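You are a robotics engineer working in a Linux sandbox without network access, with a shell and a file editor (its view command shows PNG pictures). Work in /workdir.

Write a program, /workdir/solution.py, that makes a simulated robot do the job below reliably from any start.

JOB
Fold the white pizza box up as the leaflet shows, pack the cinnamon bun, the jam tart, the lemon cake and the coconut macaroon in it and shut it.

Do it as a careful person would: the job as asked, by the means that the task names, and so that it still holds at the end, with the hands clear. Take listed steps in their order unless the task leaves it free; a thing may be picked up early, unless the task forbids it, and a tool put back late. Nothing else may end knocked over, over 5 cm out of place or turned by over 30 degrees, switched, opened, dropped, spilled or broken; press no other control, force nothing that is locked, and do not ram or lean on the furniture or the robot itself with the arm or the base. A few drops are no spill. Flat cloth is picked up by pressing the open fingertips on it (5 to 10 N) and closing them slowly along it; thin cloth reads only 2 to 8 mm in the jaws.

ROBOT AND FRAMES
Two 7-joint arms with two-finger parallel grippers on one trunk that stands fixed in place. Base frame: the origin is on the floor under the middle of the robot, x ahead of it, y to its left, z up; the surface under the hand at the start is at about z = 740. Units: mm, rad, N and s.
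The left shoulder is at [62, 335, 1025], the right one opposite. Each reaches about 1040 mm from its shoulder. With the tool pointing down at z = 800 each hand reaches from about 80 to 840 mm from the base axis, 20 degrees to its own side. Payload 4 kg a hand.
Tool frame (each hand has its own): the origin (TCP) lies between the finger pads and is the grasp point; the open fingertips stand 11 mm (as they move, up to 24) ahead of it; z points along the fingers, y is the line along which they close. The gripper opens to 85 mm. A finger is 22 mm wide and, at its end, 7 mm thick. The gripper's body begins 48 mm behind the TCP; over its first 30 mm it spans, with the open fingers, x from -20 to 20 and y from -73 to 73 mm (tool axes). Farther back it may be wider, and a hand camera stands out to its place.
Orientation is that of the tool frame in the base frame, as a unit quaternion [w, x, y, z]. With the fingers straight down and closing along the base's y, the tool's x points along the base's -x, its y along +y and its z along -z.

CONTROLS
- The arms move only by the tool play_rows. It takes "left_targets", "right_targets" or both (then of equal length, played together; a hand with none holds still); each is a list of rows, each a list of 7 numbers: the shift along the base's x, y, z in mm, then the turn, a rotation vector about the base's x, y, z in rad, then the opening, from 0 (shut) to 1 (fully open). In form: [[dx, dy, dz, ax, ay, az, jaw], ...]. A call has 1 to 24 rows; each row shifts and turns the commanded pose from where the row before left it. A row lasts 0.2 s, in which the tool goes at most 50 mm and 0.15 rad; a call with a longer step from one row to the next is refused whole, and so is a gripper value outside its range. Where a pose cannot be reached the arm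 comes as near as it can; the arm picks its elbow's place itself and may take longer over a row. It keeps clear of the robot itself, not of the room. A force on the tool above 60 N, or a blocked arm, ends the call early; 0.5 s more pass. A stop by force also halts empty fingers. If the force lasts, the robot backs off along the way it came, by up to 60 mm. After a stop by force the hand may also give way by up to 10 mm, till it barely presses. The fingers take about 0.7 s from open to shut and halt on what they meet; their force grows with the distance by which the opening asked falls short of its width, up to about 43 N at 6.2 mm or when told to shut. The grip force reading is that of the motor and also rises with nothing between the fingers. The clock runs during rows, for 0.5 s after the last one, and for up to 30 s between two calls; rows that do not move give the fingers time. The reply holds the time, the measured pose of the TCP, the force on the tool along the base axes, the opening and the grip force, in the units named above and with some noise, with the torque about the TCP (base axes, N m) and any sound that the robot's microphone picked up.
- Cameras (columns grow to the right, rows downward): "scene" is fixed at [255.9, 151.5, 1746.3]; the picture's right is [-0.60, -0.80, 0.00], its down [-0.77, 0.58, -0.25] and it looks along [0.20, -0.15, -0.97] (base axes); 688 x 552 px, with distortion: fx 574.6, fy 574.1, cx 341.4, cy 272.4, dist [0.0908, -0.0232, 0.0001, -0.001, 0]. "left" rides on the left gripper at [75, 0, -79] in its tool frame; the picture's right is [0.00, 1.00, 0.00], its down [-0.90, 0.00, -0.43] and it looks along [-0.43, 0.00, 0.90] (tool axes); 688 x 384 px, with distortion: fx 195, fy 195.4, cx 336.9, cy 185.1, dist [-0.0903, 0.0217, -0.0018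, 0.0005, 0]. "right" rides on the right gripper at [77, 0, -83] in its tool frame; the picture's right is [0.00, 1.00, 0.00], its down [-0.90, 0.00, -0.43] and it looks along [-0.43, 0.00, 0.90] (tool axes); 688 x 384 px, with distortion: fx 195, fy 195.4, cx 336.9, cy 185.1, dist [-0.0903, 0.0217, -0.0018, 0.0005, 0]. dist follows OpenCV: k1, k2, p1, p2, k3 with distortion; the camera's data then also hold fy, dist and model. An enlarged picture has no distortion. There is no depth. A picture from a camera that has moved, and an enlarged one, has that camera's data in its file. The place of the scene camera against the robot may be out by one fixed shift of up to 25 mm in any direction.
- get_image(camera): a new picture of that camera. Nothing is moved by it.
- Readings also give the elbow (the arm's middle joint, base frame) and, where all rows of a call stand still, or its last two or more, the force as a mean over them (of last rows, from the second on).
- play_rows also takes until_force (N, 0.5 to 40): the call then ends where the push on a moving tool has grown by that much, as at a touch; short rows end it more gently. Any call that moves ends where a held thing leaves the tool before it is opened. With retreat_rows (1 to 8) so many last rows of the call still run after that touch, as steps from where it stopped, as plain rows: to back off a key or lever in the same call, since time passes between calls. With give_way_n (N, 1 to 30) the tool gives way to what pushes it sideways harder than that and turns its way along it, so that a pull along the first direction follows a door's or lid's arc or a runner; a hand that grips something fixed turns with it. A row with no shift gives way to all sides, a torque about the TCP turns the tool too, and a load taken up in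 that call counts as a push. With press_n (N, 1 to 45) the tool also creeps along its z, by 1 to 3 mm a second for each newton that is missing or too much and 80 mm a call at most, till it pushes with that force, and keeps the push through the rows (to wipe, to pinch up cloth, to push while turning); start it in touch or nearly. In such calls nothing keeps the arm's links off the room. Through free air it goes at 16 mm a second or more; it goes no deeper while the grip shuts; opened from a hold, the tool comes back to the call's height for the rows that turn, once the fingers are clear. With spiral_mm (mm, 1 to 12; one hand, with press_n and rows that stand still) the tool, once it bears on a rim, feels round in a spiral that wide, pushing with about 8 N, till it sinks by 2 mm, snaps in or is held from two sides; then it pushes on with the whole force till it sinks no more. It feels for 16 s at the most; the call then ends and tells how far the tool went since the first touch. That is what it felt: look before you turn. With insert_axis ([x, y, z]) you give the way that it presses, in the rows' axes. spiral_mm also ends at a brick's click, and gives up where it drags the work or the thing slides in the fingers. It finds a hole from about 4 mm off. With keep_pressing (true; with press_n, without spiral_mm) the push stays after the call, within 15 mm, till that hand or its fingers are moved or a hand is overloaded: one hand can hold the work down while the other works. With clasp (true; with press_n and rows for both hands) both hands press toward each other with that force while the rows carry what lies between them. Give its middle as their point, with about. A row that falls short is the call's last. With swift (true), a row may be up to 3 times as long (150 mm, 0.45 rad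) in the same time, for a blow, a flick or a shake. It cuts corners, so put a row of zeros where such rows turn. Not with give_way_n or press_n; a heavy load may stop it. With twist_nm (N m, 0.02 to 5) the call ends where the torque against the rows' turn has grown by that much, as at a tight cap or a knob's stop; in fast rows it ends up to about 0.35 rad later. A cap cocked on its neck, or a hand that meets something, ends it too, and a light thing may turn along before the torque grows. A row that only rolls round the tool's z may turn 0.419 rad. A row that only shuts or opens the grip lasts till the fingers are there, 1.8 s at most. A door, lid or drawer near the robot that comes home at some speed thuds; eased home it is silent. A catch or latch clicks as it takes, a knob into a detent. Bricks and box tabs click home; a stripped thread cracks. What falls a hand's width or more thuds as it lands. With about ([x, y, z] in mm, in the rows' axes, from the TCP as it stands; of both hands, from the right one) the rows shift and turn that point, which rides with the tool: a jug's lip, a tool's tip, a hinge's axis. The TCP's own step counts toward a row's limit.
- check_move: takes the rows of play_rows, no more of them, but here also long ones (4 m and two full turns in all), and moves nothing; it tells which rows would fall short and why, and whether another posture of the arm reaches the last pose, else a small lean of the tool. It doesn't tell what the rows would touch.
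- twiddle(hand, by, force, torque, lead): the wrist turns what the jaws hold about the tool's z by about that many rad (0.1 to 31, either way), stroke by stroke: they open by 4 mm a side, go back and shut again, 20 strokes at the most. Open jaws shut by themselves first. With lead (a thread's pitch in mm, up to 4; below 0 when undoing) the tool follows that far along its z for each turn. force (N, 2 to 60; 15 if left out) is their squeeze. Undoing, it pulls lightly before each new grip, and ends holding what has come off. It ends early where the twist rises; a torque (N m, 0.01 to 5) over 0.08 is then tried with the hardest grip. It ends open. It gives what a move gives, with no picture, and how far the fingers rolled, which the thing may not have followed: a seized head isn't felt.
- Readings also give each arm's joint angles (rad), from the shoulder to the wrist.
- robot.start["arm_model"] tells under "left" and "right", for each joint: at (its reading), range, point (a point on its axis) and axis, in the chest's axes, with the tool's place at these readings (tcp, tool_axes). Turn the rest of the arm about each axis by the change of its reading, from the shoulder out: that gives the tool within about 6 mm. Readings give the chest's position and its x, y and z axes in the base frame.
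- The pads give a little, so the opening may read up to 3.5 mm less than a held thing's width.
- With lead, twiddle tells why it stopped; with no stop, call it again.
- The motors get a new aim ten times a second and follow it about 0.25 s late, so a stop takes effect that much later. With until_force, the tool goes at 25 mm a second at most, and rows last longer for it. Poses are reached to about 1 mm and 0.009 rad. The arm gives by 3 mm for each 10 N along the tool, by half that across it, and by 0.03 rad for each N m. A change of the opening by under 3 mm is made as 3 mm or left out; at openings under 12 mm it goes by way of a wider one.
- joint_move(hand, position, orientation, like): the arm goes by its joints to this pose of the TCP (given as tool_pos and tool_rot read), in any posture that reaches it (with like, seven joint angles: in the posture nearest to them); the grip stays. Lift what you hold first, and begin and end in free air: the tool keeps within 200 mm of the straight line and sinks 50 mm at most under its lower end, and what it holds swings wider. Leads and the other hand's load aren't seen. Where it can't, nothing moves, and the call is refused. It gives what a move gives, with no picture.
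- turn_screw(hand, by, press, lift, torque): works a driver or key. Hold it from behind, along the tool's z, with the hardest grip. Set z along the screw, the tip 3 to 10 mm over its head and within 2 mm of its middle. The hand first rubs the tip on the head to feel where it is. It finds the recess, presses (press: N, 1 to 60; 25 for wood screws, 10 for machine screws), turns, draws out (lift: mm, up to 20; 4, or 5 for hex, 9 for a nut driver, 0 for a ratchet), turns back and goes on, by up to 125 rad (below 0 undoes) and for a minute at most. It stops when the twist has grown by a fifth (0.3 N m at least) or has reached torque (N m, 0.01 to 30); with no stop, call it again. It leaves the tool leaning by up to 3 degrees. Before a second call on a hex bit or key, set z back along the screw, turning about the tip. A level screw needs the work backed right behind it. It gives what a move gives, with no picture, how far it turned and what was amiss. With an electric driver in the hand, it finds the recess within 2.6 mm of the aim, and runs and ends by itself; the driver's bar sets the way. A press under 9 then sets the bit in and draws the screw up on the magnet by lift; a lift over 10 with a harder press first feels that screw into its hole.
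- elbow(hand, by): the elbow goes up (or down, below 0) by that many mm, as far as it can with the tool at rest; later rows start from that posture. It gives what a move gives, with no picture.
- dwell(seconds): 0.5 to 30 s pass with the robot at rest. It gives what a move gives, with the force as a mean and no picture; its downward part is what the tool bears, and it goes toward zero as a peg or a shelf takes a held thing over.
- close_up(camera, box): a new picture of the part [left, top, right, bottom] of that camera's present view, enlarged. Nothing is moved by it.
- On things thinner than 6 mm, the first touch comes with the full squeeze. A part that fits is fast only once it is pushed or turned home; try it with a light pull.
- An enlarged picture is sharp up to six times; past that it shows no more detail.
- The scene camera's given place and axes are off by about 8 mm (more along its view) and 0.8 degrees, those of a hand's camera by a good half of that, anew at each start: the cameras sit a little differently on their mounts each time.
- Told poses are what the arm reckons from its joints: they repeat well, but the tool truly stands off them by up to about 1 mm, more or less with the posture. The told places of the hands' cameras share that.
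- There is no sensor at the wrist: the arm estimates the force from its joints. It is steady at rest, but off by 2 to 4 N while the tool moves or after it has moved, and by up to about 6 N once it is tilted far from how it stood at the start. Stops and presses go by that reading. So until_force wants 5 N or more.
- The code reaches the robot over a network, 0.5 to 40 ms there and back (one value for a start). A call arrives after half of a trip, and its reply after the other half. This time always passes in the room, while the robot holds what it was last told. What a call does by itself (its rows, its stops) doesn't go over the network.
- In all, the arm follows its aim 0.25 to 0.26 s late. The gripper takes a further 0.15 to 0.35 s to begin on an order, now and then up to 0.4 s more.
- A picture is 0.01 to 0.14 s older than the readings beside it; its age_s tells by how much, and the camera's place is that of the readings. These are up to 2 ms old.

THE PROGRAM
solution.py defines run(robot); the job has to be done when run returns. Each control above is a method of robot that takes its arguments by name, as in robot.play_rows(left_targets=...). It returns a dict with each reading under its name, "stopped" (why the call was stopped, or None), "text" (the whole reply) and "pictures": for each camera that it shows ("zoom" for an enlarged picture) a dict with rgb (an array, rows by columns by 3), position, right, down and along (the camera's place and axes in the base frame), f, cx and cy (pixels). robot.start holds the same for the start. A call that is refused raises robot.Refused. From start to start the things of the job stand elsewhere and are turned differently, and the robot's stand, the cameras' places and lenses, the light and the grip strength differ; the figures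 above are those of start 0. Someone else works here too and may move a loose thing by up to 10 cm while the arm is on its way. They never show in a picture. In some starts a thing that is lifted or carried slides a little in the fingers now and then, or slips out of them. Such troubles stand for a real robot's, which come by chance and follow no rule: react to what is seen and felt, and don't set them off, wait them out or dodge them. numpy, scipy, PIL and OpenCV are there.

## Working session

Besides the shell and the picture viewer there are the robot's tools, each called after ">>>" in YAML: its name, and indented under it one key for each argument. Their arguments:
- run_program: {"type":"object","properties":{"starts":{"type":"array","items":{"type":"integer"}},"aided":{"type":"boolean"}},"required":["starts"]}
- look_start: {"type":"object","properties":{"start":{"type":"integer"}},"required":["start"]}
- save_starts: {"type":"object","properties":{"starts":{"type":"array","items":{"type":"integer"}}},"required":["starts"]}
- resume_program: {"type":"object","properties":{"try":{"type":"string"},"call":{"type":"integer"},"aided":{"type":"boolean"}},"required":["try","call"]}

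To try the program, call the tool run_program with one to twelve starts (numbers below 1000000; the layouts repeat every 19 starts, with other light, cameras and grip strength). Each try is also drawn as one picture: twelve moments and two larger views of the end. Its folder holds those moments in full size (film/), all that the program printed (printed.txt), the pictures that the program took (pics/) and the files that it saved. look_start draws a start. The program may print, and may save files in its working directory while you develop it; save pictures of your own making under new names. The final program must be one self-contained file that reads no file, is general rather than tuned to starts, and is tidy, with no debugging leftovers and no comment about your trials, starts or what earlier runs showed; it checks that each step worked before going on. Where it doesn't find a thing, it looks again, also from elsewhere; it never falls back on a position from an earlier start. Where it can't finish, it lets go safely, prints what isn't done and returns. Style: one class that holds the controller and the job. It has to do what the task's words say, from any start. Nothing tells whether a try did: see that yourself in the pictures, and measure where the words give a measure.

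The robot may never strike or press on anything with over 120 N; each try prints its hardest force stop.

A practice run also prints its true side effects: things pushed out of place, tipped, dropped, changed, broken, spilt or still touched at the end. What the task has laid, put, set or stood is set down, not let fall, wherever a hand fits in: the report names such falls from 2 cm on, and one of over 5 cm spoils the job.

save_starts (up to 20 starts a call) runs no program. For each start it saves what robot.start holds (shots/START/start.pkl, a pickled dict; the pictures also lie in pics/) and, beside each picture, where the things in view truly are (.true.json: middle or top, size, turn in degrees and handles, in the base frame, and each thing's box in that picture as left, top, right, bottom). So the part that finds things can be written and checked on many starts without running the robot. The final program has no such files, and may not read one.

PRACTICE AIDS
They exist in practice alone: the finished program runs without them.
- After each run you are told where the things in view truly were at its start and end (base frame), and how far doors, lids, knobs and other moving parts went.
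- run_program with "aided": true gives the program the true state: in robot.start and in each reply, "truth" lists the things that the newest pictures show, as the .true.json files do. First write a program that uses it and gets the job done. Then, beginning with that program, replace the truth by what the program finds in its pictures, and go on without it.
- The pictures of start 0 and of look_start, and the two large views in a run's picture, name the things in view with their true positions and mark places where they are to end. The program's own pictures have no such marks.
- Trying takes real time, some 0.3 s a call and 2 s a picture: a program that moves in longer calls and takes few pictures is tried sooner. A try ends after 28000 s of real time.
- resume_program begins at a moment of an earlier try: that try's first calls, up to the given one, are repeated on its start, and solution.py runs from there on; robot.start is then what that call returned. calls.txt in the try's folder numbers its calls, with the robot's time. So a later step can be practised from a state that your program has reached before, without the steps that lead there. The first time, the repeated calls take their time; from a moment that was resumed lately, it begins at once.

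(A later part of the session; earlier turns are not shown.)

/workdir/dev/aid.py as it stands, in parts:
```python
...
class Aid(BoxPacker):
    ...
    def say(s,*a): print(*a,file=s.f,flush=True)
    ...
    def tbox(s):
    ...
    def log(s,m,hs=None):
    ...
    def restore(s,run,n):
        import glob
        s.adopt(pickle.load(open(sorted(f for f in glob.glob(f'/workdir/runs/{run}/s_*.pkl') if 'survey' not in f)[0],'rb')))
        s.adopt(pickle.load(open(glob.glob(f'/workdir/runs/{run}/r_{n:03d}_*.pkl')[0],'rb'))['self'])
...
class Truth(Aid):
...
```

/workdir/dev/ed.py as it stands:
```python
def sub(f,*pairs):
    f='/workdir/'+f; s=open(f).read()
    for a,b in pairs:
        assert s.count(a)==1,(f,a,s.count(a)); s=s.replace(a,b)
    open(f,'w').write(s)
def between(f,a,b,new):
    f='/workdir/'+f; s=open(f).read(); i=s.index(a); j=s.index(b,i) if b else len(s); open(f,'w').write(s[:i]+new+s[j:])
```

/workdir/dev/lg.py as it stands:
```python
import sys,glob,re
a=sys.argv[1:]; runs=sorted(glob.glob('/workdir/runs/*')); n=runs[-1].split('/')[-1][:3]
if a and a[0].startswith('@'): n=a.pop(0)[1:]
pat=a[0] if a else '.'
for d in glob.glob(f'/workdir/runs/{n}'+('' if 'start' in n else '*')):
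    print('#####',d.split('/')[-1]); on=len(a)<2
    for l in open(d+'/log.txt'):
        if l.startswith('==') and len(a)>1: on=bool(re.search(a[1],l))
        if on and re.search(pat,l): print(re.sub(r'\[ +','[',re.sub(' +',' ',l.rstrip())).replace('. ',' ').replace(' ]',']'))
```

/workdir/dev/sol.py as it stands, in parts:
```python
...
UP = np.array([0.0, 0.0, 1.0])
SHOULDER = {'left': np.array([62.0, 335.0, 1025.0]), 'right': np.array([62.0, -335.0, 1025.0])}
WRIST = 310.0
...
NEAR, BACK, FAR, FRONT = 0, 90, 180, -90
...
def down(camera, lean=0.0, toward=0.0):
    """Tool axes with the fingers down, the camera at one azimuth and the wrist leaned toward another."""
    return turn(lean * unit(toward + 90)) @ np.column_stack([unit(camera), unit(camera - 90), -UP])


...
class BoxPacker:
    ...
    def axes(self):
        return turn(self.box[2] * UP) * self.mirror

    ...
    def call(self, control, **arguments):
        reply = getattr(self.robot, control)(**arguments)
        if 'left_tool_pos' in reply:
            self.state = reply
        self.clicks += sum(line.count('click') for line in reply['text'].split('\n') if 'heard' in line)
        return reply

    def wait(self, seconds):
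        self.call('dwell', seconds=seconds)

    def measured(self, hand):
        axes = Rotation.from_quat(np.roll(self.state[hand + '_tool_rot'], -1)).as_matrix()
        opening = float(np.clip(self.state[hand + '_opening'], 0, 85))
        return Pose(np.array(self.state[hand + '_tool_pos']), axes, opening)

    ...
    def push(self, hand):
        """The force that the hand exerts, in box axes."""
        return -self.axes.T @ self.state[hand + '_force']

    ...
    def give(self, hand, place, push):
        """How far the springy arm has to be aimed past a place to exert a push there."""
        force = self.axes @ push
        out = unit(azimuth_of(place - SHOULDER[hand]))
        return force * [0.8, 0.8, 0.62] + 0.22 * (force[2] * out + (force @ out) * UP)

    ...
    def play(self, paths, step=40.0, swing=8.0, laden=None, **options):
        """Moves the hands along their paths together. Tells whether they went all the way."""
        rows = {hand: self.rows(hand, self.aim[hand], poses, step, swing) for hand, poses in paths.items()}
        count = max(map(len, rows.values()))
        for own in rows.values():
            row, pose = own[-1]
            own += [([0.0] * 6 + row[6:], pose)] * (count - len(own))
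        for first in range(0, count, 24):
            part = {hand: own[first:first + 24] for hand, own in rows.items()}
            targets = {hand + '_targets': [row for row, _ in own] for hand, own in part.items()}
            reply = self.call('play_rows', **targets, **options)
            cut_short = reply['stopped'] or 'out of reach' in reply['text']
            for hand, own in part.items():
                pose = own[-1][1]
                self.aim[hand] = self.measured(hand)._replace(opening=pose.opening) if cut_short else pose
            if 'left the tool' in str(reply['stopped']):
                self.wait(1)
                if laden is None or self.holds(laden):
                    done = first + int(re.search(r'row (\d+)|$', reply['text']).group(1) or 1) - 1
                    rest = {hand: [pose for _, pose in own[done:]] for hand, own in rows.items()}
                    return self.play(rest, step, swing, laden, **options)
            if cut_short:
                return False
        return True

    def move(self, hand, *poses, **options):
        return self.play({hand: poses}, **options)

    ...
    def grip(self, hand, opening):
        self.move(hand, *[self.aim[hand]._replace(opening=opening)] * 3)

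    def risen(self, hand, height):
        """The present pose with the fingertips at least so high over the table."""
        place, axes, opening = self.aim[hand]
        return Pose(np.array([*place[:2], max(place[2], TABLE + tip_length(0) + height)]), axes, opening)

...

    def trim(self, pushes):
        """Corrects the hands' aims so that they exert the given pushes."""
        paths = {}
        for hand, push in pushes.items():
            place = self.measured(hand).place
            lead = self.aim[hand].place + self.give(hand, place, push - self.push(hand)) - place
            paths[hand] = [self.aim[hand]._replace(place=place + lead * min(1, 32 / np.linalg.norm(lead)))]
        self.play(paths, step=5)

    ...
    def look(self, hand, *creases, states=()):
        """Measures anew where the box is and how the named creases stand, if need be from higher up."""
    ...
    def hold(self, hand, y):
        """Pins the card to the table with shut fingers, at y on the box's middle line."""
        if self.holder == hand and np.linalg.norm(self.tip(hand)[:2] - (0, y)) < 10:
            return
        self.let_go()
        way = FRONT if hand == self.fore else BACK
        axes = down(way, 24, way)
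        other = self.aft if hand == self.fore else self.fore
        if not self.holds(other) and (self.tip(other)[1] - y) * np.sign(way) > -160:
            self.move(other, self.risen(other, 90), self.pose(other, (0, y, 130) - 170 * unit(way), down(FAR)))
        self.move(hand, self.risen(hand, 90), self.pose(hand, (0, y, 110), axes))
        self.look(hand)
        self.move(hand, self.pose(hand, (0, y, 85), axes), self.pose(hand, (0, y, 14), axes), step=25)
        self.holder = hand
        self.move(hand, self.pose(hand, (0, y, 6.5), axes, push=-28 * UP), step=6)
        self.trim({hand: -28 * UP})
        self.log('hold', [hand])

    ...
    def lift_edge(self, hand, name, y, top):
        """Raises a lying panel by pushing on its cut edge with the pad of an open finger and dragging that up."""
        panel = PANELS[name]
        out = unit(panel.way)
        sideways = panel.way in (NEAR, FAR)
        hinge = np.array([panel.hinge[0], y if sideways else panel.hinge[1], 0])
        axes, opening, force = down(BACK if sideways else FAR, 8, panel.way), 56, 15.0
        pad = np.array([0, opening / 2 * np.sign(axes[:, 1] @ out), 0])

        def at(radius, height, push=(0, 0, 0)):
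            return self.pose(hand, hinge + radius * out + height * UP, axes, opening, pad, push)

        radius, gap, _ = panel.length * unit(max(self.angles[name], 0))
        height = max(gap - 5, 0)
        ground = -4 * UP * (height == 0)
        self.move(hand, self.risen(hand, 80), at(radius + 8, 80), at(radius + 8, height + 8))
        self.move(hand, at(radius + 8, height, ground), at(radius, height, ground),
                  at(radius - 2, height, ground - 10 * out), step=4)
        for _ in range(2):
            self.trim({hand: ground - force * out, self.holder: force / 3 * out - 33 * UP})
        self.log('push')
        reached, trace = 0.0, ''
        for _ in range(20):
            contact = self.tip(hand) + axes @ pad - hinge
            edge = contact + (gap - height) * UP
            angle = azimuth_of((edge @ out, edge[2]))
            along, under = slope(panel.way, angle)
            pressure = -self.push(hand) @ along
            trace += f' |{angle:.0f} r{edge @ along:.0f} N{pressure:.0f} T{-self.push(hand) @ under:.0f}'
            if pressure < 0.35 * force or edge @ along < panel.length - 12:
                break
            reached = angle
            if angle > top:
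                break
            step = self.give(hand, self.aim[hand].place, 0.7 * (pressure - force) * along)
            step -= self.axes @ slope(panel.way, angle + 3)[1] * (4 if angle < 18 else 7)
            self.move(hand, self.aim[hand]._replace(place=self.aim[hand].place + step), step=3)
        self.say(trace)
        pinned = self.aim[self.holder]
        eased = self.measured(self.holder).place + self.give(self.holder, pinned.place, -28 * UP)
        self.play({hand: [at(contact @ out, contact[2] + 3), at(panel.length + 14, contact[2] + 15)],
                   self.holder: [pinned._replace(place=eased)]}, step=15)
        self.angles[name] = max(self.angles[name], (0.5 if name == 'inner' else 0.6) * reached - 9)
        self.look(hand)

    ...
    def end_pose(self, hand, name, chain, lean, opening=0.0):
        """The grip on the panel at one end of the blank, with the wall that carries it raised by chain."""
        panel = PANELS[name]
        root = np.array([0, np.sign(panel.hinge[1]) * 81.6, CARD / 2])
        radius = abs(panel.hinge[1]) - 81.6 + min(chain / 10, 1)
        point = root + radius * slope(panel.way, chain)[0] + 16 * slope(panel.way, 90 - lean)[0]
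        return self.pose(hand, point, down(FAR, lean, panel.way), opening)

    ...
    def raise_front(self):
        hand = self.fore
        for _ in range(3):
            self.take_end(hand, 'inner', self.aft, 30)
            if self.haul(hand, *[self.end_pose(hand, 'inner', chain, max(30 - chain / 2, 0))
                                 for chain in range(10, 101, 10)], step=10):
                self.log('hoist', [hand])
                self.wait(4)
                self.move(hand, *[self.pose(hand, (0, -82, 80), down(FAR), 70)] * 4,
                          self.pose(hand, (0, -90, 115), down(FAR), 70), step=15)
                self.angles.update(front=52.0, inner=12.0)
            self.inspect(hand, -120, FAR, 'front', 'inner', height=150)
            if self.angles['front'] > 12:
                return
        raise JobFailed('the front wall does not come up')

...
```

View /workdir/pics/s.png

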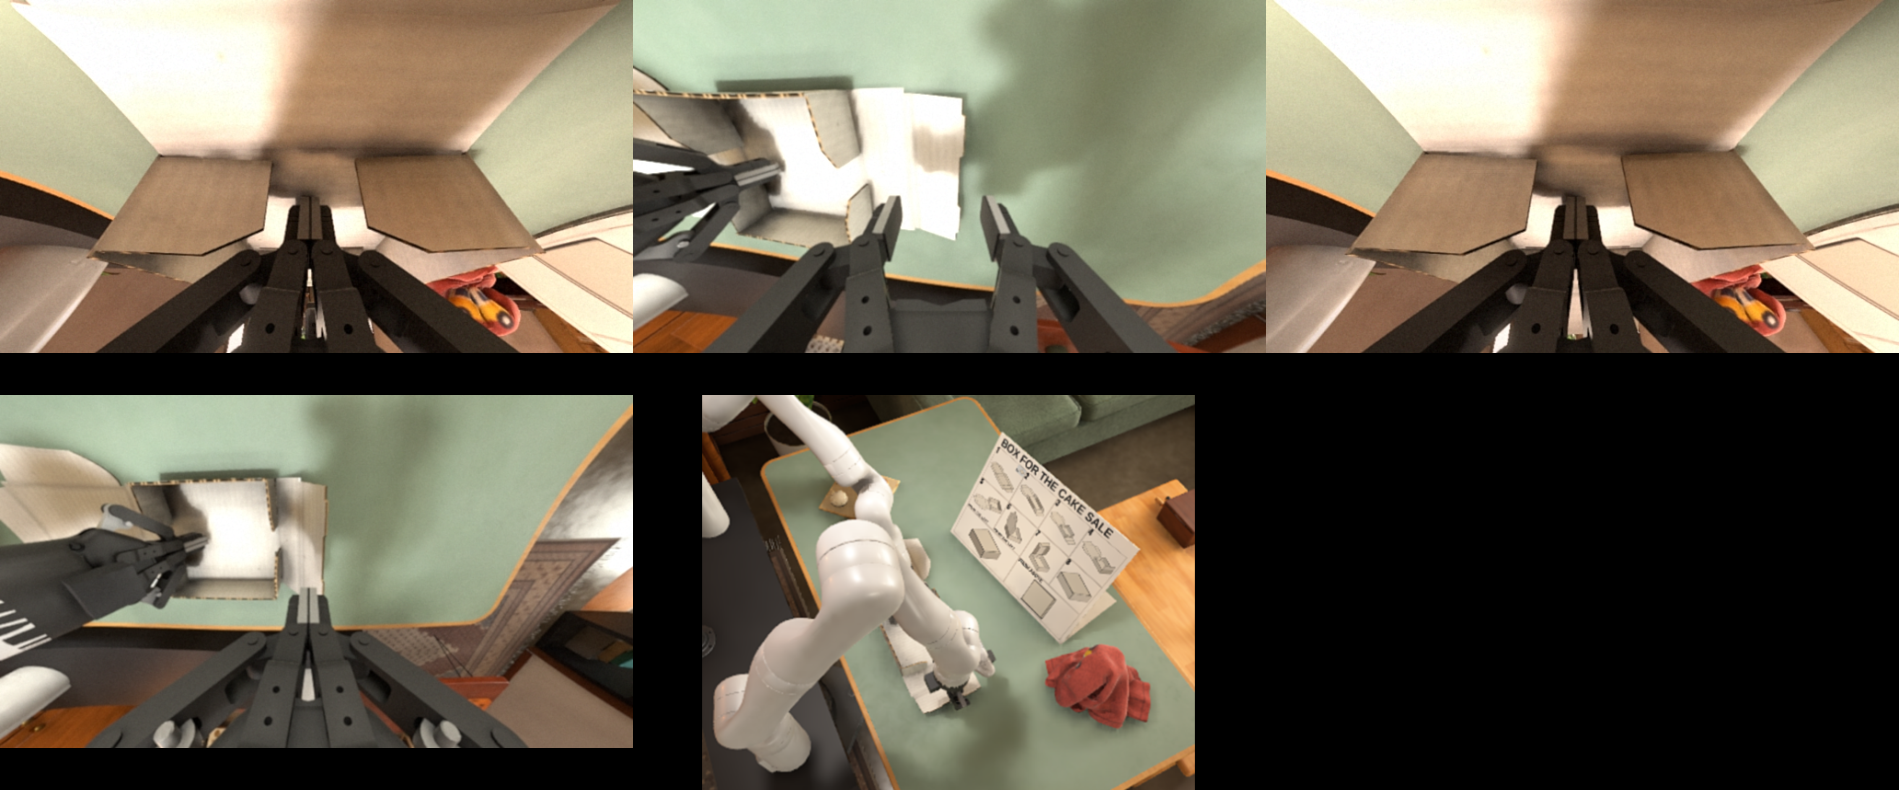

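```bash
cd /workdir; cat runs/042_start18/printed.txt | head; python3 dev/lg.py @042_start1 . fold_lid | cut -c1-250 | head -24; python3 dev/lg.py @042_start8 . fold_sides | cut -c1-250 | head -40
```

```text
##### 042_start1
== fold_lid call 291 t 523.4
294 see stand_up 0.81 mv0 err(0.7,0.4,0.2) IW-6
 ! 298 play_rows ['fold_lid', 'stand_up', 'lift_edge', 'trim'] ['stopped in row 1 (left hand): the arm was blocked; the commanded pose is now the measured one']
298 push l[0.4 163.9 7.3] P[2 0 -2] r[83 202.5 3.5] P[-3 0 -2] w56.3/1.3 box(-0.0,-0.4,0.5 tilt1) FL62
 |-1 r39 N3 T-2
301 see lift_edge 0.76 mv1 err(0.2,0.5,0.1) IW-6
304 see stand_up 0.78 mv1 err(0.2,1.0,0.0) IW-6
308 push l[0.1 163.1 7] P[4 1 -29] r[81.1 204.7 3.6] P[-15 -1 -4] w58.0/6.8 box(0.2,-1.3,0.6 tilt1)
 |-1 r37 N15 T-4 |4 r37 N14 T1 |9 r37 N14 T3 |15 r36 N15 T4 |22 r36 N14 T6 |37 r37 N14 T6 |50 r37 N14 T6 |65 r38 N16 T8
318 see lift_edge 0.67 mv1 err(-0.1,0.7,-0.1) IW-6
321 bent r[47.6 203.9 16.6] P[-4 0 -3] box(0.1,-0.7,0.1 tilt1) nW161
327 see stand_up 0.77 mv1 nW=96 err(0.4,0.8,0.2) IW-6
330 see stand_up 0.74 mv0 err(0.3,0.6,0.0) IW-6
334 push l[3.7 164 7] P[-5 0 -30] r[-80.5 205.8 3.3] P[16 0 -3] w58.9/9.2 box(-0.1,-0.5,-0.8 tilt2) nW95
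 |-1 r36 N16 T-3 |3 r35 N14 T0 |9 r35 N16 T3 |16 r35 N16 T5 |22 r35 N14 T5 |36 r36 N13 T4 |49 r36 N13 T6 |62 r37 N16 T5
344 see lift_edge 0.71 mv0 err(0.1,0.5,-0.0) IW-6
347 bent r[-47.3 205 16.5] P[2 0 -3] box(-0.1,-0.5,-0.1 tilt2) fW162
353 see stand_up 0.74 mv1 fW=96 err(0.2,1.7,0.1) IW-6
356 see take_end 0.75 mv0 FL=64 err(0.3,1.3,0.2) IW-6
358 pinch r[-0.7 287.4 15.1] P[0 3 -2] w3.2/33.4 box(-0.3,-1.3,-0.2 tilt2) FL69 fW95
361 see hold 0.72 mv4 err(0.8,1.2,0.4) FL-6
364 hold l[2.3 -19.4 6.8] P[-1 0 -27] box(-0.7,-1.8,-0.4)
365 hoist l[2.3 -19.1 6.8] P[-1 -1 -26] r[-0 177.4 187.7] P[1 2 5] w3.2/33.7 box(-0.6,-15.2,-0.3) LID5 FL57
##### 042_start8
== fold_sides call 30 t 56.9
32 see hold 0.96 mv1 err(-0.1,1.7,0.1)
35 hold l[2.9 -30.8 7.6] P[0 -1 -23] box(-0.1,-1.8,-0.1)
38 see stand_up 0.95 mv1 err(-0.4,1.1,0.2)
42 push l[1.8 -31.6 7.5] P[4 0 -25] r[92.1 6.8 3.5] P[-13 0 -3] w57.6/6.8 box(-3.4,-2.3,1.2)
 |-1 r43 N13 T-3 |4 r43 N14 T-2 |9 r42 N11 T-0 |25 r31 N0 T-1
48 see lift_edge 0.93 mv7 err(-0.8,0.4,0.2)
51 see stand_up 0.97 mv1 err(-0.4,0.9,0.1)
55 push l[5.6 -31.9 7.8] P[5 -1 -25] r[93.2 5.7 3.7] P[-15 0 -5] w58.3/6.8 box(-2.0,-2.3,0.9)
 |-0 r44 N15 T-5 |2 r44 N16 T-1 |6 r44 N12 T1 |13 r43 N12 T2 |28 r34 N-0 T-1
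62 see lift_edge 0.92 mv5 err(-0.4,0.6,0.1)
65 see stand_up 0.97 mv1 err(-0.1,1.1,0.1)
69 push l[7.5 -32.4 7.7] P[6 -1 -24] r[92.8 5.1 3.4] P[-15 0 -6] w58.3/7.4 box(-2.5,-2.3,0.9)
 |-1 r44 N15 T-6 |3 r42 N12 T0 |8 r42 N13 T1 |13 r41 N14 T2 |18 r41 N13 T4 |38 r32 N1 T-3
77 see lift_edge 0.95 mv7 err(-0.4,0.8,0.1)
81 see hold 0.98 mv2 err(0.4,1.1,0.0)
84 hold l[2.8 -31.5 7.7] P[1 -1 -23] box(-0.5,-1.0,-0.0) nS2
87 see stand_up 0.94 mv1 err(-0.3,1.1,0.1)
91 push l[2.8 -32.3 7.7] P[2 1 -28] r[93.8 5.9 3.9] P[-13 -1 -1] w58.0/5.9 box(-1.8,-1.7,0.6)
 |2 r45 N13 T-1 |7 r45 N12 T-1 |12 r43 N14 T2 |17 r43 N12 T3 |23 r42 N16 T5 |34 r42 N12 T7 |45 r43 N16 T6 |58 r45 N17 T7
101 see lift_edge 0.87 mv6 err(-0.0,0.4,-0.0)
104 bent r[51.3 2.9 23.5] P[-14 -2 -16] box(-5.2,-4.3,3.7) nS141 nFE-11 nBE-11
110 see stand_up 0.80 mv7 nS=101 nBE=-5 err(-0.3,0.7,0.1) nS-34 nFE-10 nBE+5 BAD
115 slid [647.7 -267.4 170.7] [527.7 -237.4 186] r[191.6 28.9 19.6] P[0 -1 -1] w2.9/31.6 box(123.4,-11.4,15.4) nS90 nFE-10 nBE-10
118 see slide_box 0.72 mv1 err(-0.6,0.9,0.1) nS+51
121 see hold 0.62 mv1 err(0.3,0.2,0.0) nS+51
124 hold l[1 -32 6.8] P[-1 0 -26] box(-0.3,-0.2,-0.0) nS84
127 see stand_up 0.79 mv1 err(-0.3,1.4,0.2) nS+52
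131 push l[2.5 -33.7 6.8] P[-6 0 -32] r[-93.7 4.3 3] P[16 0 -3] w58.3/7.6 box(1.9,-1.6,-0.5)
 |-1 r45 N15 T-3 |2 r45 N15 T-0 |8 r44 N14 T1 |12 r44 N14 T2 |18 r42 N14 T4 |23 r42 N14 T2 |34 r43 N13 T3 |45 r43 N14 T4 |56 r44 N15 T5
142 see lift_edge 0.53 mv3 err(-2.0,1.8,0.5) nS+55 fS+4
145 bent r[-50.3 4.8 26.6] P[11 0 -12] box(3.9,-1.8,-1.2) fS141 fFE-12 fBE-12
151 see stand_up 0.68 mv4 fS=84 fBE=-10 err(-0.3,1.2,0.1) nS+55 fFE-10
154 bent r[-48.3 3 25.5] P[8 0 -23] box(0.5,-1.2,-0.2) fS147 fFE-28 fBE-28
160 see stand_up 0.66 mv0 fS=93 fBE=-40 err(-0.4,1.0,0.1) nS+55 fFE+19
```

```bash
cd /workdir; python3 dev/lg.py @042 'BAD|NOT-OK' | cut -c1-170
```

```text
##### 042_start8
110 see stand_up 0.80 mv7 nS=101 nBE=-5 err(-0.3,0.7,0.1) nS-34 nFE-10 nBE+5 BAD
163 see fold_ears 0.85 mv0 nBE=-1 nS=83 err(-0.3,0.8,0.1) nBE+8 BAD
308 see fold_front NOT-OK 0.03 mv0 FW=51 err(-39.3,-4.7,-0.9) FW-18 IW-11 BAD
310 see hold NOT-OK 0.07 mv0 err(-0.2,0.6,0.2) nBE+6 BAD
341 see fold_front 0.59 mv80 FW=3 err(0.7,-0.1,0.1) FW-10 IW+9 BW-9 fBE+8 BAD
##### 042_start16
##### 042_start12
71 see stand_up 0.82 mv0 nS=109 nBE=-39 err(-1.6,1.8,-0.2) nS+15 nFE+20 BAD
338 see take_end 0.81 mv1 FL=88 err(-1.2,0.3,-0.2) FL+27 BAD
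##### 042_start18
206 see crease_inner NOT-OK 0.26 mv0 FW=52 IW=25 err(0.6,-38.7,0.0) IW+26 BAD
##### 042_start1
122 see stand_up 0.82 mv0 nS=109 nBE=-38 err(-0.3,-0.1,-0.0) nS+15 nFE+19 BAD
487 see shut 0.79 mv3 LID=86 BW=94 err(-0.7,6.0,-0.2) LID-7 BAD
##### 042_start14
284 see fold_back 0.73 mv1 FL=91 err(-1.1,0.7,-0.4) IW-5 FL+29 BAD
##### 042_start15
306 see fold_back 0.68 mv1 FL=90 err(-1.3,1.2,-0.3) FL+28 BAD
##### 042_start3
71 see stand_up 0.65 mv0 nS=109 nBE=-37 err(0.1,1.0,0.1) nS+16 nFE+18 BAD
```

```bash
cd /workdir; grep -n "keep_pressing" dev/*.py | cut -c1-220; grep -l keep_pressing runs/*/solution.py | tr '\n' ' '; grep -h -A1 " hold \| push " runs/042_start{14,15,3,12,16}/log.txt | grep "push" | sed 's/  */ /g' | cut -c1-150 | head -40
```

```text
runs/009_start10/solution.py runs/010_start10/solution.py 43 push l[ -0.9 -31.9 6.5] P[ 3 0 -26] r[95. 5.2 3.5] P[-15 0 -5] w59.3/8.1 box(-0.8,-0.8,0.1) 
93 push l[ 0.9 -30.7 6.7] P[ -4 -1 -32] r[-92.6 6.2 3.3] P[15 0 -4] w59.5/9.2 box(2.1,-0.7,-0.3) 
177 push l[ -2.5 -154.5 3.7] P[ 0 15 -4] w59.3/8.0 r[ 3. 31.7 6.2] P[ 0 -5 -34] box(-0.3,-0.1,0.2) fFE89
249 push l[ 0.4 167.3 6.6] P[ -1 6 -31] r[ 1.6 294.1 3.5] P[ 0 -14 -4] w58.3/7.7 box(0.1,-0.9,-0.0) 
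291 push l[ -1.1 167.3 6.9] P[ 5 -1 -28] r[ 82. 203.5 3.5] P[-14 -1 -4] w58.8/7.7 box(0.3,-0.6,0.4 tilt1) FL62
317 push l[ 1.2 167.1 6.7] P[ -5 1 -30] r[-81.1 204.8 3.1] P[15 1 -4] w59.3/8.3 box(0.7,-0.9,-0.2 tilt1) nW92
474 push l[ 0.8 -92.4 32.6] P[0 2 1] r[ 0.1 20.4 80.9] P[ 0 1 -2] box(0.1,-0.0,0.1) BW90 LID64
43 push l[ -0.8 -31.3 7.9] P[ 4 0 -26] r[93.7 6.7 3.6] P[-14 1 -4] w57.6/7.4 box(-2.2,-2.4,0.8) 
57 push l[ 0.9 -31.9 7.8] P[ 5 -1 -25] r[92.5 7.4 3.7] P[-15 0 -4] w58.4/8.3 box(-3.0,-2.1,0.9) 
72 push l[ 4.2 -31.9 7.5] P[ 4 1 -26] r[92.9 7.9 3.7] P[-15 0 -5] w58.4/8.6 box(-2.5,-2.4,0.7) nS4
122 push l[ 4. -31.7 7.3] P[ -6 1 -33] r[-90. 8.7 3.7] P[13 -1 -5] w58.4/7.4 box(5.7,-1.9,-1.5) 
196 push l[ -1.6 -154.7 4.2] P[ 0 14 -4] w58.4/8.5 r[ 2.2 30. 6.2] P[ -1 -6 -33] box(0.1,-0.9,0.3) fS84 fFE85
271 push l[ -0.4 168.3 7.4] P[ 0 4 -29] r[ 0.5 293.7 3.7] P[ 0 -14 -4] w57.6/7.4 box(0.8,-1.4,0.2) 
313 push l[ -2.1 167.1 7.9] P[ 3 1 -28] r[ 81.4 206.2 3.7] P[-16 -1 -5] w58.0/7.9 box(1.2,-1.6,0.8 tilt2) FL62
339 push l[ 1.5 166.1 7.9] P[ -5 0 -29] r[-81. 206.1 3.7] P[15 0 -3] w58.0/7.7 box(-0.1,-2.5,-0.7 tilt2) nW96
473 push l[ -0.3 -93.3 33.2] P[-1 1 0] r[ 0.2 21.9 79.9] P[ 2 1 -4] box(0.8,-1.7,-0.2) BW91 LID64
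42 push l[ 1.5 -31.2 6.6] P[ 3 0 -29] r[95. 5.3 3.6] P[-14 0 -5] w57.9/7.7 box(-0.5,-1.4,0.2) 
92 push l[ 1.2 -32.2 6.6] P[ -5 0 -33] r[-94.3 6.5 3.4] P[15 1 -3] w58.4/8.1 box(1.5,-1.6,-0.5) 
176 push l[ -1.6 -154.8 3.3] P[ 0 15 -4] w57.9/8.1 r[-0.7 32. 6.3] P[ -1 -6 -32] box(0.1,0.1,0.0) fS90 fFE88
241 push l[ -0.6 167.8 7. ] P[ 0 5 -29] r[ -0.8 294. 3.6] P[ 0 -16 -5] w58.4/8.0 box(0.0,-1.4,-0.0) 
283 push l[ -3. 166.4 7.1] P[ 4 0 -26] r[ 80.6 204.2 3. ] P[-14 0 -4] w58.4/7.4 box(-0.1,-1.9,0.7 tilt1) FL62
309 push l[ 0.2 167.6 7.2] P[ -3 0 -27] r[-82.8 203.1 3.2] P[15 0 -3] w58.4/6.4 box(0.8,-0.7,0.0 tilt2) nW93
439 push l[ 1.1 -92. 32.4] P[ 1 2 -1] r[-1.8 21. 82.2] P[ 0 0 -2] box(0.2,0.2,-0.2) BW90 LID63
42 push l[ 0.5 -29.3 7.1] P[ 6 -2 -32] r[95.5 5.9 4.2] P[-15 0 -2] w58.9/7.2 box(0.6,-2.0,0.2) 
92 push l[ 3. -29.9 7. ] P[ -5 0 -33] r[-91.9 7.4 3.9] P[14 0 -4] w59.6/7.3 box(3.4,-1.6,-0.4) 
175 push l[ -1.5 -153.8 4.1] P[-1 15 -4] w60.0/8.8 r[ 1.8 33.3 6.4] P[ 0 -6 -32] box(0.9,0.2,0.3) fS90 fFE88
249 push l[ 0.9 168.4 6.9] P[ 0 5 -32] r[ 0.4 294.4 5.2] P[ -1 -15 -4] w59.1/8.0 box(1.5,-0.7,0.2) FL2
290 push l[ 0. 167.3 7. ] P[ 4 0 -32] r[ 83.1 204.4 3.9] P[-15 1 -3] w59.1/7.3 box(0.7,-1.1,0.1 tilt1) FL62
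316 push l[ 1.3 167.5 7. ] P[ -6 0 -32] r[-80.6 205.8 3.9] P[15 0 -3] w59.1/8.4 box(0.6,-0.8,-0.5 tilt1) nW93
455 push l[ 0.2 -92.3 31.2] P[3 0 2] r[ 1.5 22.7 82.3] P[ 1 1 -3] box(0.9,0.5,0.1) BW90 LID63
42 push l[ 0.1 -32.1 6.3] P[ -5 0 -33] r[-95.1 4.7 3.1] P[16 -1 -3] w59.3/8.9 box(-0.3,-0.1,-0.0) 
93 push l[ -0. -33.8 6.5] P[ 4 -1 -33] r[70.2 4.2 8.9] P[-2 1 0] w56.0/0.1 box(-0.2,-0.5,0.1) 
103 push l[ -0.2 -33.5 6.5] P[ 4 -2 -33] r[71. 2.1 8.1] P[-1 2 0] w55.7/0.0 box(-0.4,-0.5,0.1) 
113 push l[ -0.1 -33.8 6.5] P[ 4 0 -34] r[71.3 1.4 7. ] P[-1 1 -1] w56.4/0.0 box(-0.5,-0.8,0.1) 
123 push l[ -0.2 -33.8 6.3] P[ 5 0 -33] r[70.5 0.8 8.8] P[-1 0 0] w56.4/0.0 box(-0.4,-0.5,0.1) 
133 push l[ -1.2 -34.2 6.4] P[ 6 -1 -31] r[94. 3.4 3. ] P[-15 0 -4] w58.7/8.0 box(-1.9,-0.8,0.6) 
207 push l[ -0.8 -154. 3.6] P[ 0 16 -4] w59.3/7.8 r[ 2.1 28.9 6.2] P[ 0 -6 -33] box(-0.1,1.0,0.1) fS90 fFE85
275 push l[ -1.3 166.6 6.4] P[ 0 5 -32] r[ 1.7 294. 3.5] P[ 0 -16 -2] w58.7/9.5 box(-0.5,0.6,-0.1) 
317 push l[ -1.8 167. 6.1] P[ 4 1 -32] r[ 80.9 200.1 3.8] P[-14 0 -2] w59.3/7.6 box(-0.3,0.2,0.5 tilt1) FL63
343 push l[ 1.4 167.1 6.2] P[ -4 0 -30] r[-81.1 198.8 3.1] P[15 0 -3] w58.3/8.1 box(0.1,0.1,-0.5 tilt1) nW97
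```

```bash
cd /workdir; python3 dev/lg.py @042_start16 . fold_sides | cut -c1-200 | sed -n '9,40p'; grep -n -B3 -A8 keep_pressing runs/010_start10/solution.py | cut -c1-200 | head -40; head -30 runs/010_start10/printed.txt | cut -c1-200
```

```text
57 bent r[-51.5 6.1 26.1] P[13 3 -13] box(1.4,-0.2,-0.6) fS143 fFE-15 fBE-15
63 see stand_up 0.89 mv2 fS=85 fBE=-15 err(-0.1,0.0,0.0) fFE-5
66 bent r[-46.5 4.2 25.3] P[8 3 -24] box(0.1,-0.0,-0.0) fS150 fFE-35 fBE-35
72 see stand_up 0.90 mv0 fS=94 fBE=-41 err(-0.2,0.1,0.0) fFE+20
77 slid [325.9 -188.2 204.9] [415.9 -158.2 180] r[-155.1 60.1 20.5] P[0 1 -1] w2.9/28.9 box(-93.9,10.3,-24.7) fS90 fFE-40 fBE-40
80 see slide_box 0.77 mv1 err(0.8,0.0,0.1)
83 see hold 0.98 mv1 err(0.0,-0.7,-0.0)
86 hold l[0.2 -32.5 6.5] P[0 -1 -28] box(-0.0,0.7,0.0)
89 see stand_up 0.91 mv1 err(0.2,0.5,-0.1)
93 push l[-0 -33.8 6.5] P[4 -1 -33] r[70.2 4.2 8.9] P[-2 1 0] w56.0/0.1 box(-0.2,-0.5,0.1)
 |13 r22 N2 T-0
96 see lift_edge 0.92 mv1 err(-0.2,-0.2,0.1)
99 see stand_up 0.90 mv1 err(0.2,0.4,0.0)
103 push l[-0.2 -33.5 6.5] P[4 -2 -33] r[71 2.1 8.1] P[-1 2 0] w55.7/0.0 box(-0.4,-0.5,0.1)
 |11 r23 N1 T1
106 see lift_edge 0.90 mv1 err(0.1,-0.1,-0.1)
109 see stand_up 0.92 mv1 err(0.5,0.8,-0.1)
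113 push l[-0.1 -33.8 6.5] P[4 0 -34] r[71.3 1.4 7] P[-1 1 -1] w56.4/0.0 box(-0.5,-0.8,0.1)
 |8 r23 N1 T-1
116 see lift_edge 0.88 mv1 err(-0.0,-0.2,-0.0)
119 see stand_up 0.89 mv1 err(0.4,0.5,-0.1)
123 push l[-0.2 -33.8 6.3] P[5 0 -33] r[70.5 0.8 8.8] P[-1 0 0] w56.4/0.0 box(-0.4,-0.5,0.1)
 |13 r22 N1 T1
126 see lift_edge 0.90 mv1 err(0.1,-0.3,-0.1)
129 see stand_up 0.92 mv1 err(0.4,0.5,-0.1)
133 push l[-1.2 -34.2 6.4] P[6 -1 -31] r[94 3.4 3] P[-15 0 -4] w58.7/8.0 box(-1.9,-0.8,0.6)
 |-1 r45 N15 T-4 |2 r45 N15 T1 |8 r44 N13 T2 |13 r44 N15 T4 |18 r43 N14 T4 |29 r44 N14 T6 |39 r44 N13 T5 |50 r44 N16 T6 |60 r45 N16 T6
144 see lift_edge 0.89 mv4 err(0.0,-0.3,-0.1)
147 bent r[54.7 2.1 23.5] P[-14 1 -20] box(-1.8,-0.3,0.8) nS143 nFE-16 nBE-16
153 see stand_up 0.93 mv2 nS=86 nBE=-21 err(0.1,0.0,-0.1)
92-    s=Dev(robot); H,F='left','right'
93-    RH=down(180,8,-120)
94-    s.mv(H,s.P((-45,-30,5),RH))
95:    r=s.call('play_rows',left_targets=[[0]*7]*8,press_n=40,keep_pressing=True); s.log('press')
96-    def attempt(name,edge,az,L,lean,w,z,pre,angs):
97-        s.frame()
98-        n=np.array([np.cos(rad(az)),np.sin(rad(az)),0]); R=down(az+90,lean,az)
99-        P=lambda x,zz:s.P(np.array([*edge,0])+n*x+UP*(zz+z),R,w,(0,w/2,0))
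100-        s.mv(F,P(15,40),P(6,8)); s.mv(F,P(6,-1.5),step=4)
101-        s.mv(F,P(-pre,-1.5),step=4); s.log(name+' push')
102-        r=L-pre
103-        arc=lambda a:P(-L+r*np.cos(rad(a)),r*np.sin(rad(a)))
```

```bash
cd /workdir; ls runs/010_start10 runs/009_start10| head -30; head -8 runs/010_start10/log.txt | cut -c1-250; head -8 runs/009_start10/log.txt | cut -c1-250
```

```text
runs/009_start10:
calls.txt
film
film.png
hist.pkl
log.txt
pics
printed.txt
solution.py
v_012_xside.png
v_020_inner6.png
v_028_inner15.png

runs/010_start10:
calls.txt
film
film.png
hist.pkl
log.txt
pics
printed.txt
solution.py
v_019_side.png
v_031_ear.png
resumed /workdir/runs/008_start10/hist.pkl
5 press  l[-47.3 -23.6   3.2] F[  5.1 -16.3  39.2] r[143.2  -0.2  10.4] F[-1.4  2.7 -0.3] box [-2  4  1] 0 0 
8 side push  l[-46.2 -25.6   3.2] F[  2.7 -12.5  37.7] r[97.6 10.3  3.1] F[11.9  1.9  7.4] w51.1 box [-2  1  1] 0 0 
9 F a4 1.1 0.0  r[96.4 11.2  3.9] F[9.9 3.7 0.1] w50.8 box [-2  3  1] 0 0 RS1
10 F a8 4.2 0.0  r[96.3 11.3  6.9] F[10.   4.3 -0.8] w50.8 box [-3  3  1] 0 0 RS4
11 F a11 6.0 0.0  r[95.8 11.6  8.4] F[ 9.8  3.7 -1.8] w50.8 box [-3  3  1] 0 0 RS6
12 F a14 8.2 0.0  r[95.6 11.5 10.3] F[ 9.2  3.3 -3.6] w50.8 box [-3  3  1] 0 0 RS8
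13 F a17 10.7 0.0  r[95.2 11.7 12.4] F[ 9.5  3.1 -3.5] w50.8 box [-3  3  1] 0 0 RS11
resumed /workdir/runs/008_start10/hist.pkl
5 press  l[-46.4 -26.    3.2] F[  2.7 -12.6  28.6] r[143.    0.   10.4] F[-1.2  3.3 -0.6] box [-3  2  1] 0 0 
8 xside push  l[-47.4 -24.6   3.3] F[ 0.6 -9.6 26.9] r[132.5   9.3  -0.2] F[6.7 1.8 3.4] box [-3  3  1] 0 0 
9 F a10  r[125.4   9.3   7.7] F[-1.   1.3  0. ] box [-4  3  1] 0 0 RS1
10 F a20  r[123.4   9.   14.6] F[-1.7  0.1 -0.5] box [-4  3  1] 0 0 RS1
11 F a35  r[118.6   8.9  23.9] F[-2.4 -0.6 -0.8] box [-4  3  1] 0 0 RS1
13 rel  r[149.5   8.6  30.6] F[-1.   2.9 -0.1] box [-4  3  1] 0 0 RS1
[[ 0.   1.  -0.1]
```

```bash
cd /workdir; cat > dev/e1.py <<'E'
def run(robot):
    s=Truth(robot); s.restore('042_start8',38); h='left'
    def lead(): return np.linalg.norm(s.aim[h].place-s.measured(h).place), s.axes.T@(s.aim[h].place-s.measured(h).place), np.degrees(Rotation.from_matrix(s.aim[h].axes@s.measured(h).axes.T).magnitude())
    s.wait(.5); s.log('start',[h]); s.say(lead())
    for i in range(8):
        ok=s.move(h,s.aim[h]._replace(place=s.aim[h].place+s.give(h,s.aim[h].place,-5*UP)),step=2); s.log('more',[h]); s.say(lead())
        if not ok or s.push(h)[2]<-42: break
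    s.move(h,s.aim[h]._replace(place=s.measured(h).place),step=6); s.log('eased',[h])
    ax=s.give(h,s.aim[h].place,-UP); ax/=np.linalg.norm(ax)
    s.call('play_rows',left_targets=[[0]*7]*10,press_n=36,keep_pressing=True,insert_axis=ax.tolist()); s.log('press',[h]); s.say(s.state['text'][:300])
    s.move('right',s.risen('right',150)); s.log('other',[h]); s.wait(5); s.log('wait',[h])
    s.call('play_rows',left_targets=[[0]*7]*2); s.log('zero rows',[h])
    s.call('play_rows',left_targets=[[0,0,1,0,0,0,0]]*2); s.log('up 2',[h])
    s.call('play_rows',left_targets=[[0,0,5,0,0,0,0]]*2); s.log('up 10',[h])
    s.call('play_rows',left_targets=[[0,0,5,0,0,0,0]]*4); s.log('up 20',[h])
E
cat src/p[0-6]*.py > dev/sol.py; cat dev/sol.py dev/aid.py dev/e1.py > solution.py
```

```text
(no output)
```

>>> resume_program:
  try: "042_start8"
  call: 38
  aided: true

```text
start 8: the program ran to its end; ended at 88 s after 12 calls; force stops 0; side effects: none; picture: runs/043_start8/film.png
truly, at the start (base frame, mm): white pizza box middle [619.0, -272.0, 741.0], turned 158.0 degrees; cinnamon bun middle [530.0, 26.0, 759.0], turned 48.0 degrees; white pizza box inside top [619.0, -274.0, 743.0], turned 158.0 degrees; jam tart middle [587.0, 88.0, 759.0], turned 128.0 degrees; lemon cake middle [468.0, 82.0, 760.0], turned -152.0 degrees; coconut macaroon middle [524.0, 144.0, 761.0], turned -72.0 degrees; white pizza box right back ear middle [487.0, -333.0, 741.0], turned to 0.0 degrees (shut 90.0, open 0.0); white pizza box back wall middle [580.0, -371.0, 741.0], turned to -0.0 degrees (shut 90.0, open 0.0); white pizza box right lid wing middle [457.0, -434.0, 741.0], turned to 0.0 degrees (shut 90.0, open 0.0); white pizza box lid middle [543.0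, -465.0, 741.0], turned to 0.0 degrees (shut 90.0, open 0.0); white pizza box right side middle [525.0, -235.0, 741.0], turned to -0.0 degrees (shut 90.0, open 0.0); white pizza box left back ear middle [674.0, -408.0, 741.0], turned to 0.0 degrees (shut 90.0, open 0.0); white pizza box left lid wing middle [626.0, -501.0, 741.0], turned to 0.0 degrees (shut 90.0, open 0.0); white pizza box lid flap middle [508.0, -554.0, 741.0], turned to 0.0 degrees (shut 90.0, open 0.0); small cake board middle [527.0, 85.0, 744.0], turned -132.0 degrees; white pizza box left side middle [714.0, -309.0, 741.0], turned to -0.0 degrees (shut 90.0, open 0.0)
truly, at the end (base frame, mm): white pizza box middle [621.0, -272.0, 742.0], turned 158.0 degrees; cinnamon bun middle [530.0, 26.0, 759.0], turned 48.0 degrees; white pizza box inside top [620.0, -274.0, 743.0], turned 158.0 degrees; jam tart middle [587.0, 88.0, 759.0], turned 128.0 degrees; lemon cake middle [468.0, 82.0, 760.0], turned -152.0 degrees; coconut macaroon middle [524.0, 144.0, 761.0], turned -72.0 degrees; white pizza box front wall middle [660.0, -174.0, 742.0], turned to 0.0 degrees (shut 90.0, open 0.0); white pizza box wall top middle [670.0, -148.0, 742.0], turned to -0.0 degrees (shut 90.0, open 0.0); white pizza box right side middle [527.0, -235.0, 742.0], turned to 0.0 degrees (shut 90.0, open 0.0); white pizza box right front ear middle [567.0, -135.0, 742.0], turned to 0.0 degrees (shut 90.0, open 0.0); white pizza box left side middle [715.0, -310.0, 742.0], turned to 0.0 degrees (shut 90.0, open 0.0); white pizza box inner wall middle [681.0, -122.0, 742.0], turned to -0.0 degrees (shut 90.0, open 0.0); white pizza box left front ear middle [754.0, -210.0, 742.0], turned to 0.0 degrees (shut 90.0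, open 0.0); white pizza box back wall middle [581.0, -371.0, 741.0], turned to -0.0 degrees (shut 90.0, open 0.0); white pizza box right back ear middle [488.0, -333.0, 742.0], turned to 0.0 degrees (shut 90.0, open 0.0); white pizza box left back ear middle [675.0, -408.0, 742.0], turned to 0.0 degrees (shut 90.0, open 0.0)
truly, parts that move: white pizza box right back ear turns from 90 (shut) to 0 (open) degrees: 0 at the start, 0 to 0 on the way, 0 at the end; white pizza box back wall turns from 90 (shut) to 0 (open) degrees: -0 at the start, -0 to -0 on the way, -0 at the end; white pizza box right lid wing turns from 90 (shut) to 0 (open) degrees: 0 at the start, 0 to 0 on the way, 0 at the end; white pizza box lid turns from 90 (shut) to 0 (open) degrees: 0 at the start, 0 to 0 on the way, 0 at the end; white pizza box right side turns from 90 (shut) to 0 (open) degrees: -0 at the start, -0 to -0 on the way, 0 at the end; white pizza box left back ear turns from 90 (shut) to 0 (open) degrees: 0 at the start, 0 to 0 on the way, 0 at the end; white pizza box left lid wing turns from 90 (shut) to 0 (open) degrees: 0 at the start, 0 to 0 on the way, 0 at the end; white pizza box lid flap turns from 90 (shut) to 0 (open) degrees: 0 at the start, 0 to 0 on the way, 0 at the end
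```

```bash
cd /workdir; python3 dev/lg.py | cut -c1-250
```

```text
##### 043_start8
39 start l[2.9 -30.6 7.6] P[0 -1 -23] box(-0.1,-1.8,-0.1)
(np.float64(26.021583588255094), array([5.9, -2.7, -25.2]), np.float64(1.7426667917008163))
40 more l[2.9 -30.7 7.7] P[0 -1 -26] box(-0.1,-1.8,-0.1)
(np.float64(29.281217645947986), array([6.9, -3 , -28.3]), np.float64(2.0032061418367517))
41 more l[3 -30.7 7.6] P[0 -1 -28] box(-0.1,-1.8,-0.1)
(np.float64(32.42725380825458), array([7.8, -3.4, -31.3]), np.float64(2.112373301230337))
 ! 42 play_rows ['_run_code', '<module>', 'run'] ['stopped in row 2 (left hand): the arm was blocked; the commanded pose is now the measured one']
42 more l[2.2 -31.3 8.8] P[-2 1 -2] box(-0.5,-2.0,-0.1)
(np.float64(0.0), array([0., 0., 0.]), np.float64(0.0))
43 eased l[1.7 -31.2 8.5] P[-1 1 -2] box(-0.6,-1.9,-0.2)
 ! 44 play_rows ['_run_module_as_main', '_run_code', '<module>', 'run'] ['stopped in row 10 (left hand): the arm was blocked; the commanded pose is now the measured one']
44 press l[1.2 -31.2 8.8] P[-3 0 -3] box(-1.5,-1.9,-0.2)
time_s: 77.9
left_tool_pos: [627.9, -230.0, 768.3]
left_tool_rot: [0.277, 0.802, 0.51, -0.143]
left_force: [-2.9, 1.2, 3.1]
left_mean force: [-2.2, 0.55, 25.14]
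left_ft_torque: [-0.02, -0.11, 0.17]
left_opening: 0.0
left_finger_force: 21.3
left_joint angles: [0.468, 1.25, -0.379, 0.859, -0.234, 0.68
45 other l[0.8 -31.1 8.8] P[-3 0 -3] box(-1.7,-1.8,-0.3)
46 wait l[0.7 -31.1 8.8] P[-3 0 -3] box(-1.7,-1.8,-0.3)
47 zero rows l[0.7 -31.1 8.8] P[-3 0 -3] box(-1.7,-1.8,-0.3)
48 up 2 l[1.5 -31.5 9.1] P[-2 -1 -2] box(-1.5,-2.1,-0.2)
49 up 10 l[1.4 -31.8 19.3] P[-1 0 0] box(-1.5,-2.1,-0.2)
50 up 20 l[1.7 -31.3 39.4] P[0 0 0] box(-1.5,-2.1,-0.2)
```

```bash
cd /workdir && python3 - <<'E'
import sys; sys.path.insert(0,'dev')
from ed import *
sub('src/p2_arm.py',("""            cut_short = reply['stopped'] or 'out of reach' in reply['text']
            for hand, own in part.items():
                pose = own[-1][1]
                self.aim[hand] = self.measured(hand)._replace(opening=pose.opening) if cut_short else pose
            if 'left the tool' in str(reply['stopped']):
""","""            self.aim.update({hand: own[-1][1] for hand, own in part.items()})
            if not reply['stopped'] and 'out of reach' not in reply['text']:
                continue
            for hand in {*paths, *SHOULDER} if 'now the measured one' in reply['text'] else paths:
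                self.aim[hand] = self.measured(hand)._replace(opening=self.aim[hand].opening)
            if self.holder and self.holder not in paths:
                self.bear_down()
            if 'left the tool' in str(reply['stopped']):
""".replace("{*paths, *SHOULDER}","SHOULDER")),("""            if cut_short:
                return False
        return True
""","""            return False
        return True
"""),("min(1, 32 / np","min(1, 30 / np"),
("""    def trim(self, pushes):""","""    def bear_down(self):
        \"\"\"Makes the hand that pins the card press on it, unless it already does.\"\"\"
        for _ in range(2):
            if self.push(self.holder)[2] > -22:
                self.trim({self.holder: -28 * UP})

    def trim(self, pushes):"""))
sub('src/p5_fold.py',("""(0, y)) < 10:
            return
""","""(0, y)) < 10:
            self.bear_down()
            return
"""),
("down(BACK if sideways else FAR, 8, panel.way), 56, 15.0","down(BACK if sideways else FAR, self.X['lean'], panel.way), 56, self.X['force']"),
("ground = -4 * UP","ground = -self.X['ground'] * UP"),
("(4 if angle < 18 else 7)","(self.X['step'] if angle < 18 else 7)"),
("force / 3 * out - 33 * UP","self.X['side'] * out - 33 * UP"),
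("self.aim[hand].place + step), step=3)","self.aim[hand].place + step), step=self.X['row'])"),
)
sub('src/p6_job.py',("""                                 for chain in range(10, 101, 10)], step=10):""","""                                 for chain in range(5, 96, 10)], step=10):"""),
("""                self.move(hand, *[self.pose(hand, (0, -82, 80), down(FAR), 70)] * 4,
                          self.pose(hand, (0, -90, 115), down(FAR), 70), step=15)
""","""                self.move(hand, *[self.end_pose(hand, 'inner', chain, 90 - chain) for chain in (85, 75, 65)], step=10)
                self.grip(hand, 60)
                self.move(hand, self.pose(hand, (0, -135, 115), down(FAR), 60), step=15)
"""))
E
cat > dev/e1.py <<'E'
def run(robot):
    s=Truth(robot); s.restore('042_start8',38); h='right'
    B=dict(lean=8,force=15.,ground=4,step=4,side=5,row=3)
    s.look=lambda *a,**k: setattr(s,'box',s.tbox())
    for rep in range(3):
      for ch in ({},dict(force=11.,side=3),dict(force=11.,side=3,ground=7),dict(force=11.,side=3,lean=16,ground=6),dict(force=11.,side=3,lean=25,ground=6),dict(force=8.,side=2,lean=16,ground=6),dict(force=11.,side=3,step=7,row=7,ground=6)):
        s.X={**B,**ch}; s.say('VAR',ch); s.angles['side',1]=0.; s.look(); s.hold('left',-30)
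        s.lift_edge(h,('side',1),5,15)
E
cat src/p[0-6]*.py > dev/sol.py; cat dev/sol.py dev/aid.py dev/e1.py > solution.py
```

```text
(no output)
```

>>> resume_program:
  try: "042_start8"
  call: 38
  aided: true

```text
start 8: the program ran to its end; ended at 309 s after 208 calls; force stops 0; side effects: cake box is still touched; picture: runs/044_start8/film.png
truly, at the start (base frame, mm): white pizza box middle [619.0, -272.0, 741.0], turned 158.0 degrees; cinnamon bun middle [530.0, 26.0, 759.0], turned 48.0 degrees; white pizza box inside top [619.0, -274.0, 743.0], turned 158.0 degrees; jam tart middle [587.0, 88.0, 759.0], turned 128.0 degrees; lemon cake middle [468.0, 82.0, 760.0], turned -152.0 degrees; coconut macaroon middle [524.0, 144.0, 761.0], turned -72.0 degrees; white pizza box right back ear middle [487.0, -333.0, 741.0], turned to 0.0 degrees (shut 90.0, open 0.0); white pizza box back wall middle [580.0, -371.0, 741.0], turned to -0.0 degrees (shut 90.0, open 0.0); white pizza box right lid wing middle [457.0, -434.0, 741.0], turned to 0.0 degrees (shut 90.0, open 0.0); white pizza box lid middle [543.0, -465.0, 741.0], turned to 0.0 degrees (shut 90.0, open 0.0); white pizza box right side middle [525.0, -235.0, 741.0], turned to -0.0 degrees (shut 90.0, open 0.0); white pizza box left back ear middle [674.0, -408.0, 741.0], turned to 0.0 degrees (shut 90.0, open 0.0); white pizza box left lid wing middle [626.0, -501.0, 741.0], turned to 0.0 degrees (shut 90.0, open 0.0); white pizza box lid flap middle [508.0, -554.0, 741.0], turned to 0.0 degrees (shut 90.0, open 0.0); small cake board middle [527.0, 85.0, 744.0], turned -132.0 degrees; white pizza box left side middle [714.0, -309.0, 741.0], turned to -0.0 degrees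 (shut 90.0, open 0.0)
truly, at the end (base frame, mm): white pizza box middle [651.0, -264.0, 741.0], turned 173.0 degrees; cinnamon bun middle [530.0, 26.0, 759.0], turned 48.0 degrees; white pizza box inside top [650.0, -265.0, 743.0], turned 173.0 degrees; jam tart middle [587.0, 88.0, 759.0], turned 128.0 degrees; lemon cake middle [468.0, 82.0, 760.0], turned -152.0 degrees; coconut macaroon middle [524.0, 144.0, 761.0], turned -72.0 degrees; white pizza box right side middle [551.0, -251.0, 745.0], turned to 9.3 degrees (shut 90.0, open 0.0); white pizza box front wall middle [665.0, -158.0, 742.0], turned to 0.1 degrees (shut 90.0, open 0.0); white pizza box wall top middle [668.0, -131.0, 742.0], turned to -0.0 degrees (shut 90.0, open 0.0); white pizza box right front ear middle [565.0, -144.0, 745.0], turned to 0.0 degrees (shut 90.0, open 0.0); white pizza box right back ear middle [537.0, -356.0, 745.0], turned to 0.0 degrees (shut 90.0, open 0.0); white pizza box inner wall middle [672.0, -104.0, 742.0], turned to -0.0 degrees (shut 90.0, open 0.0); white pizza box left side middle [751.0, -277.0, 742.0], turned to 0.0 degrees (shut 90.0, open 0.0); white pizza box left front ear middle [765.0, -170.0, 742.0], turned to 0.0 degrees (shut 90.0, open 0.0); white pizza box back wall middle [637.0, -369.0, 741.0], turned to 0.0 degrees (shut 90.0, open 0.0); white pizza box left back ear middle [737.0, -382.0, 742.0], turned to 0.0 degrees (shut 90.0, open 0.0)
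truly, parts that move: white pizza box right back ear turns from 90 (shut) to 0 (open) degrees: 0 at the start, 0 to 0 on the way, 0 at the end; white pizza box back wall turns from 90 (shut) to 0 (open) degrees: -0 at the start, -0 to -0 on the way, 0 at the end; white pizza box right lid wing turns from 90 (shut) to 0 (open) degrees: 0 at the start, 0 to 0 on the way, 0 at the end; white pizza box lid turns from 90 (shut) to 0 (open) degrees: 0 at the start, 0 to 0 on the way, -0 at the end; white pizza box right side turns from 90 (shut) to 0 (open) degrees: -0 at the start, -0 to 28.4 on the way, 9.3 at the end; white pizza box left back ear turns from 90 (shut) to 0 (open) degrees: 0 at the start, 0 to 0 on the way, 0 at the end; white pizza box left lid wing turns from 90 (shut) to 0 (open) degrees: 0 at the start, 0 to 0 on the way, 0 at the end; white pizza box lid flap turns from 90 (shut) to 0 (open) degrees: 0 at the start, 0 to 0 on the way, 0 at the end
```

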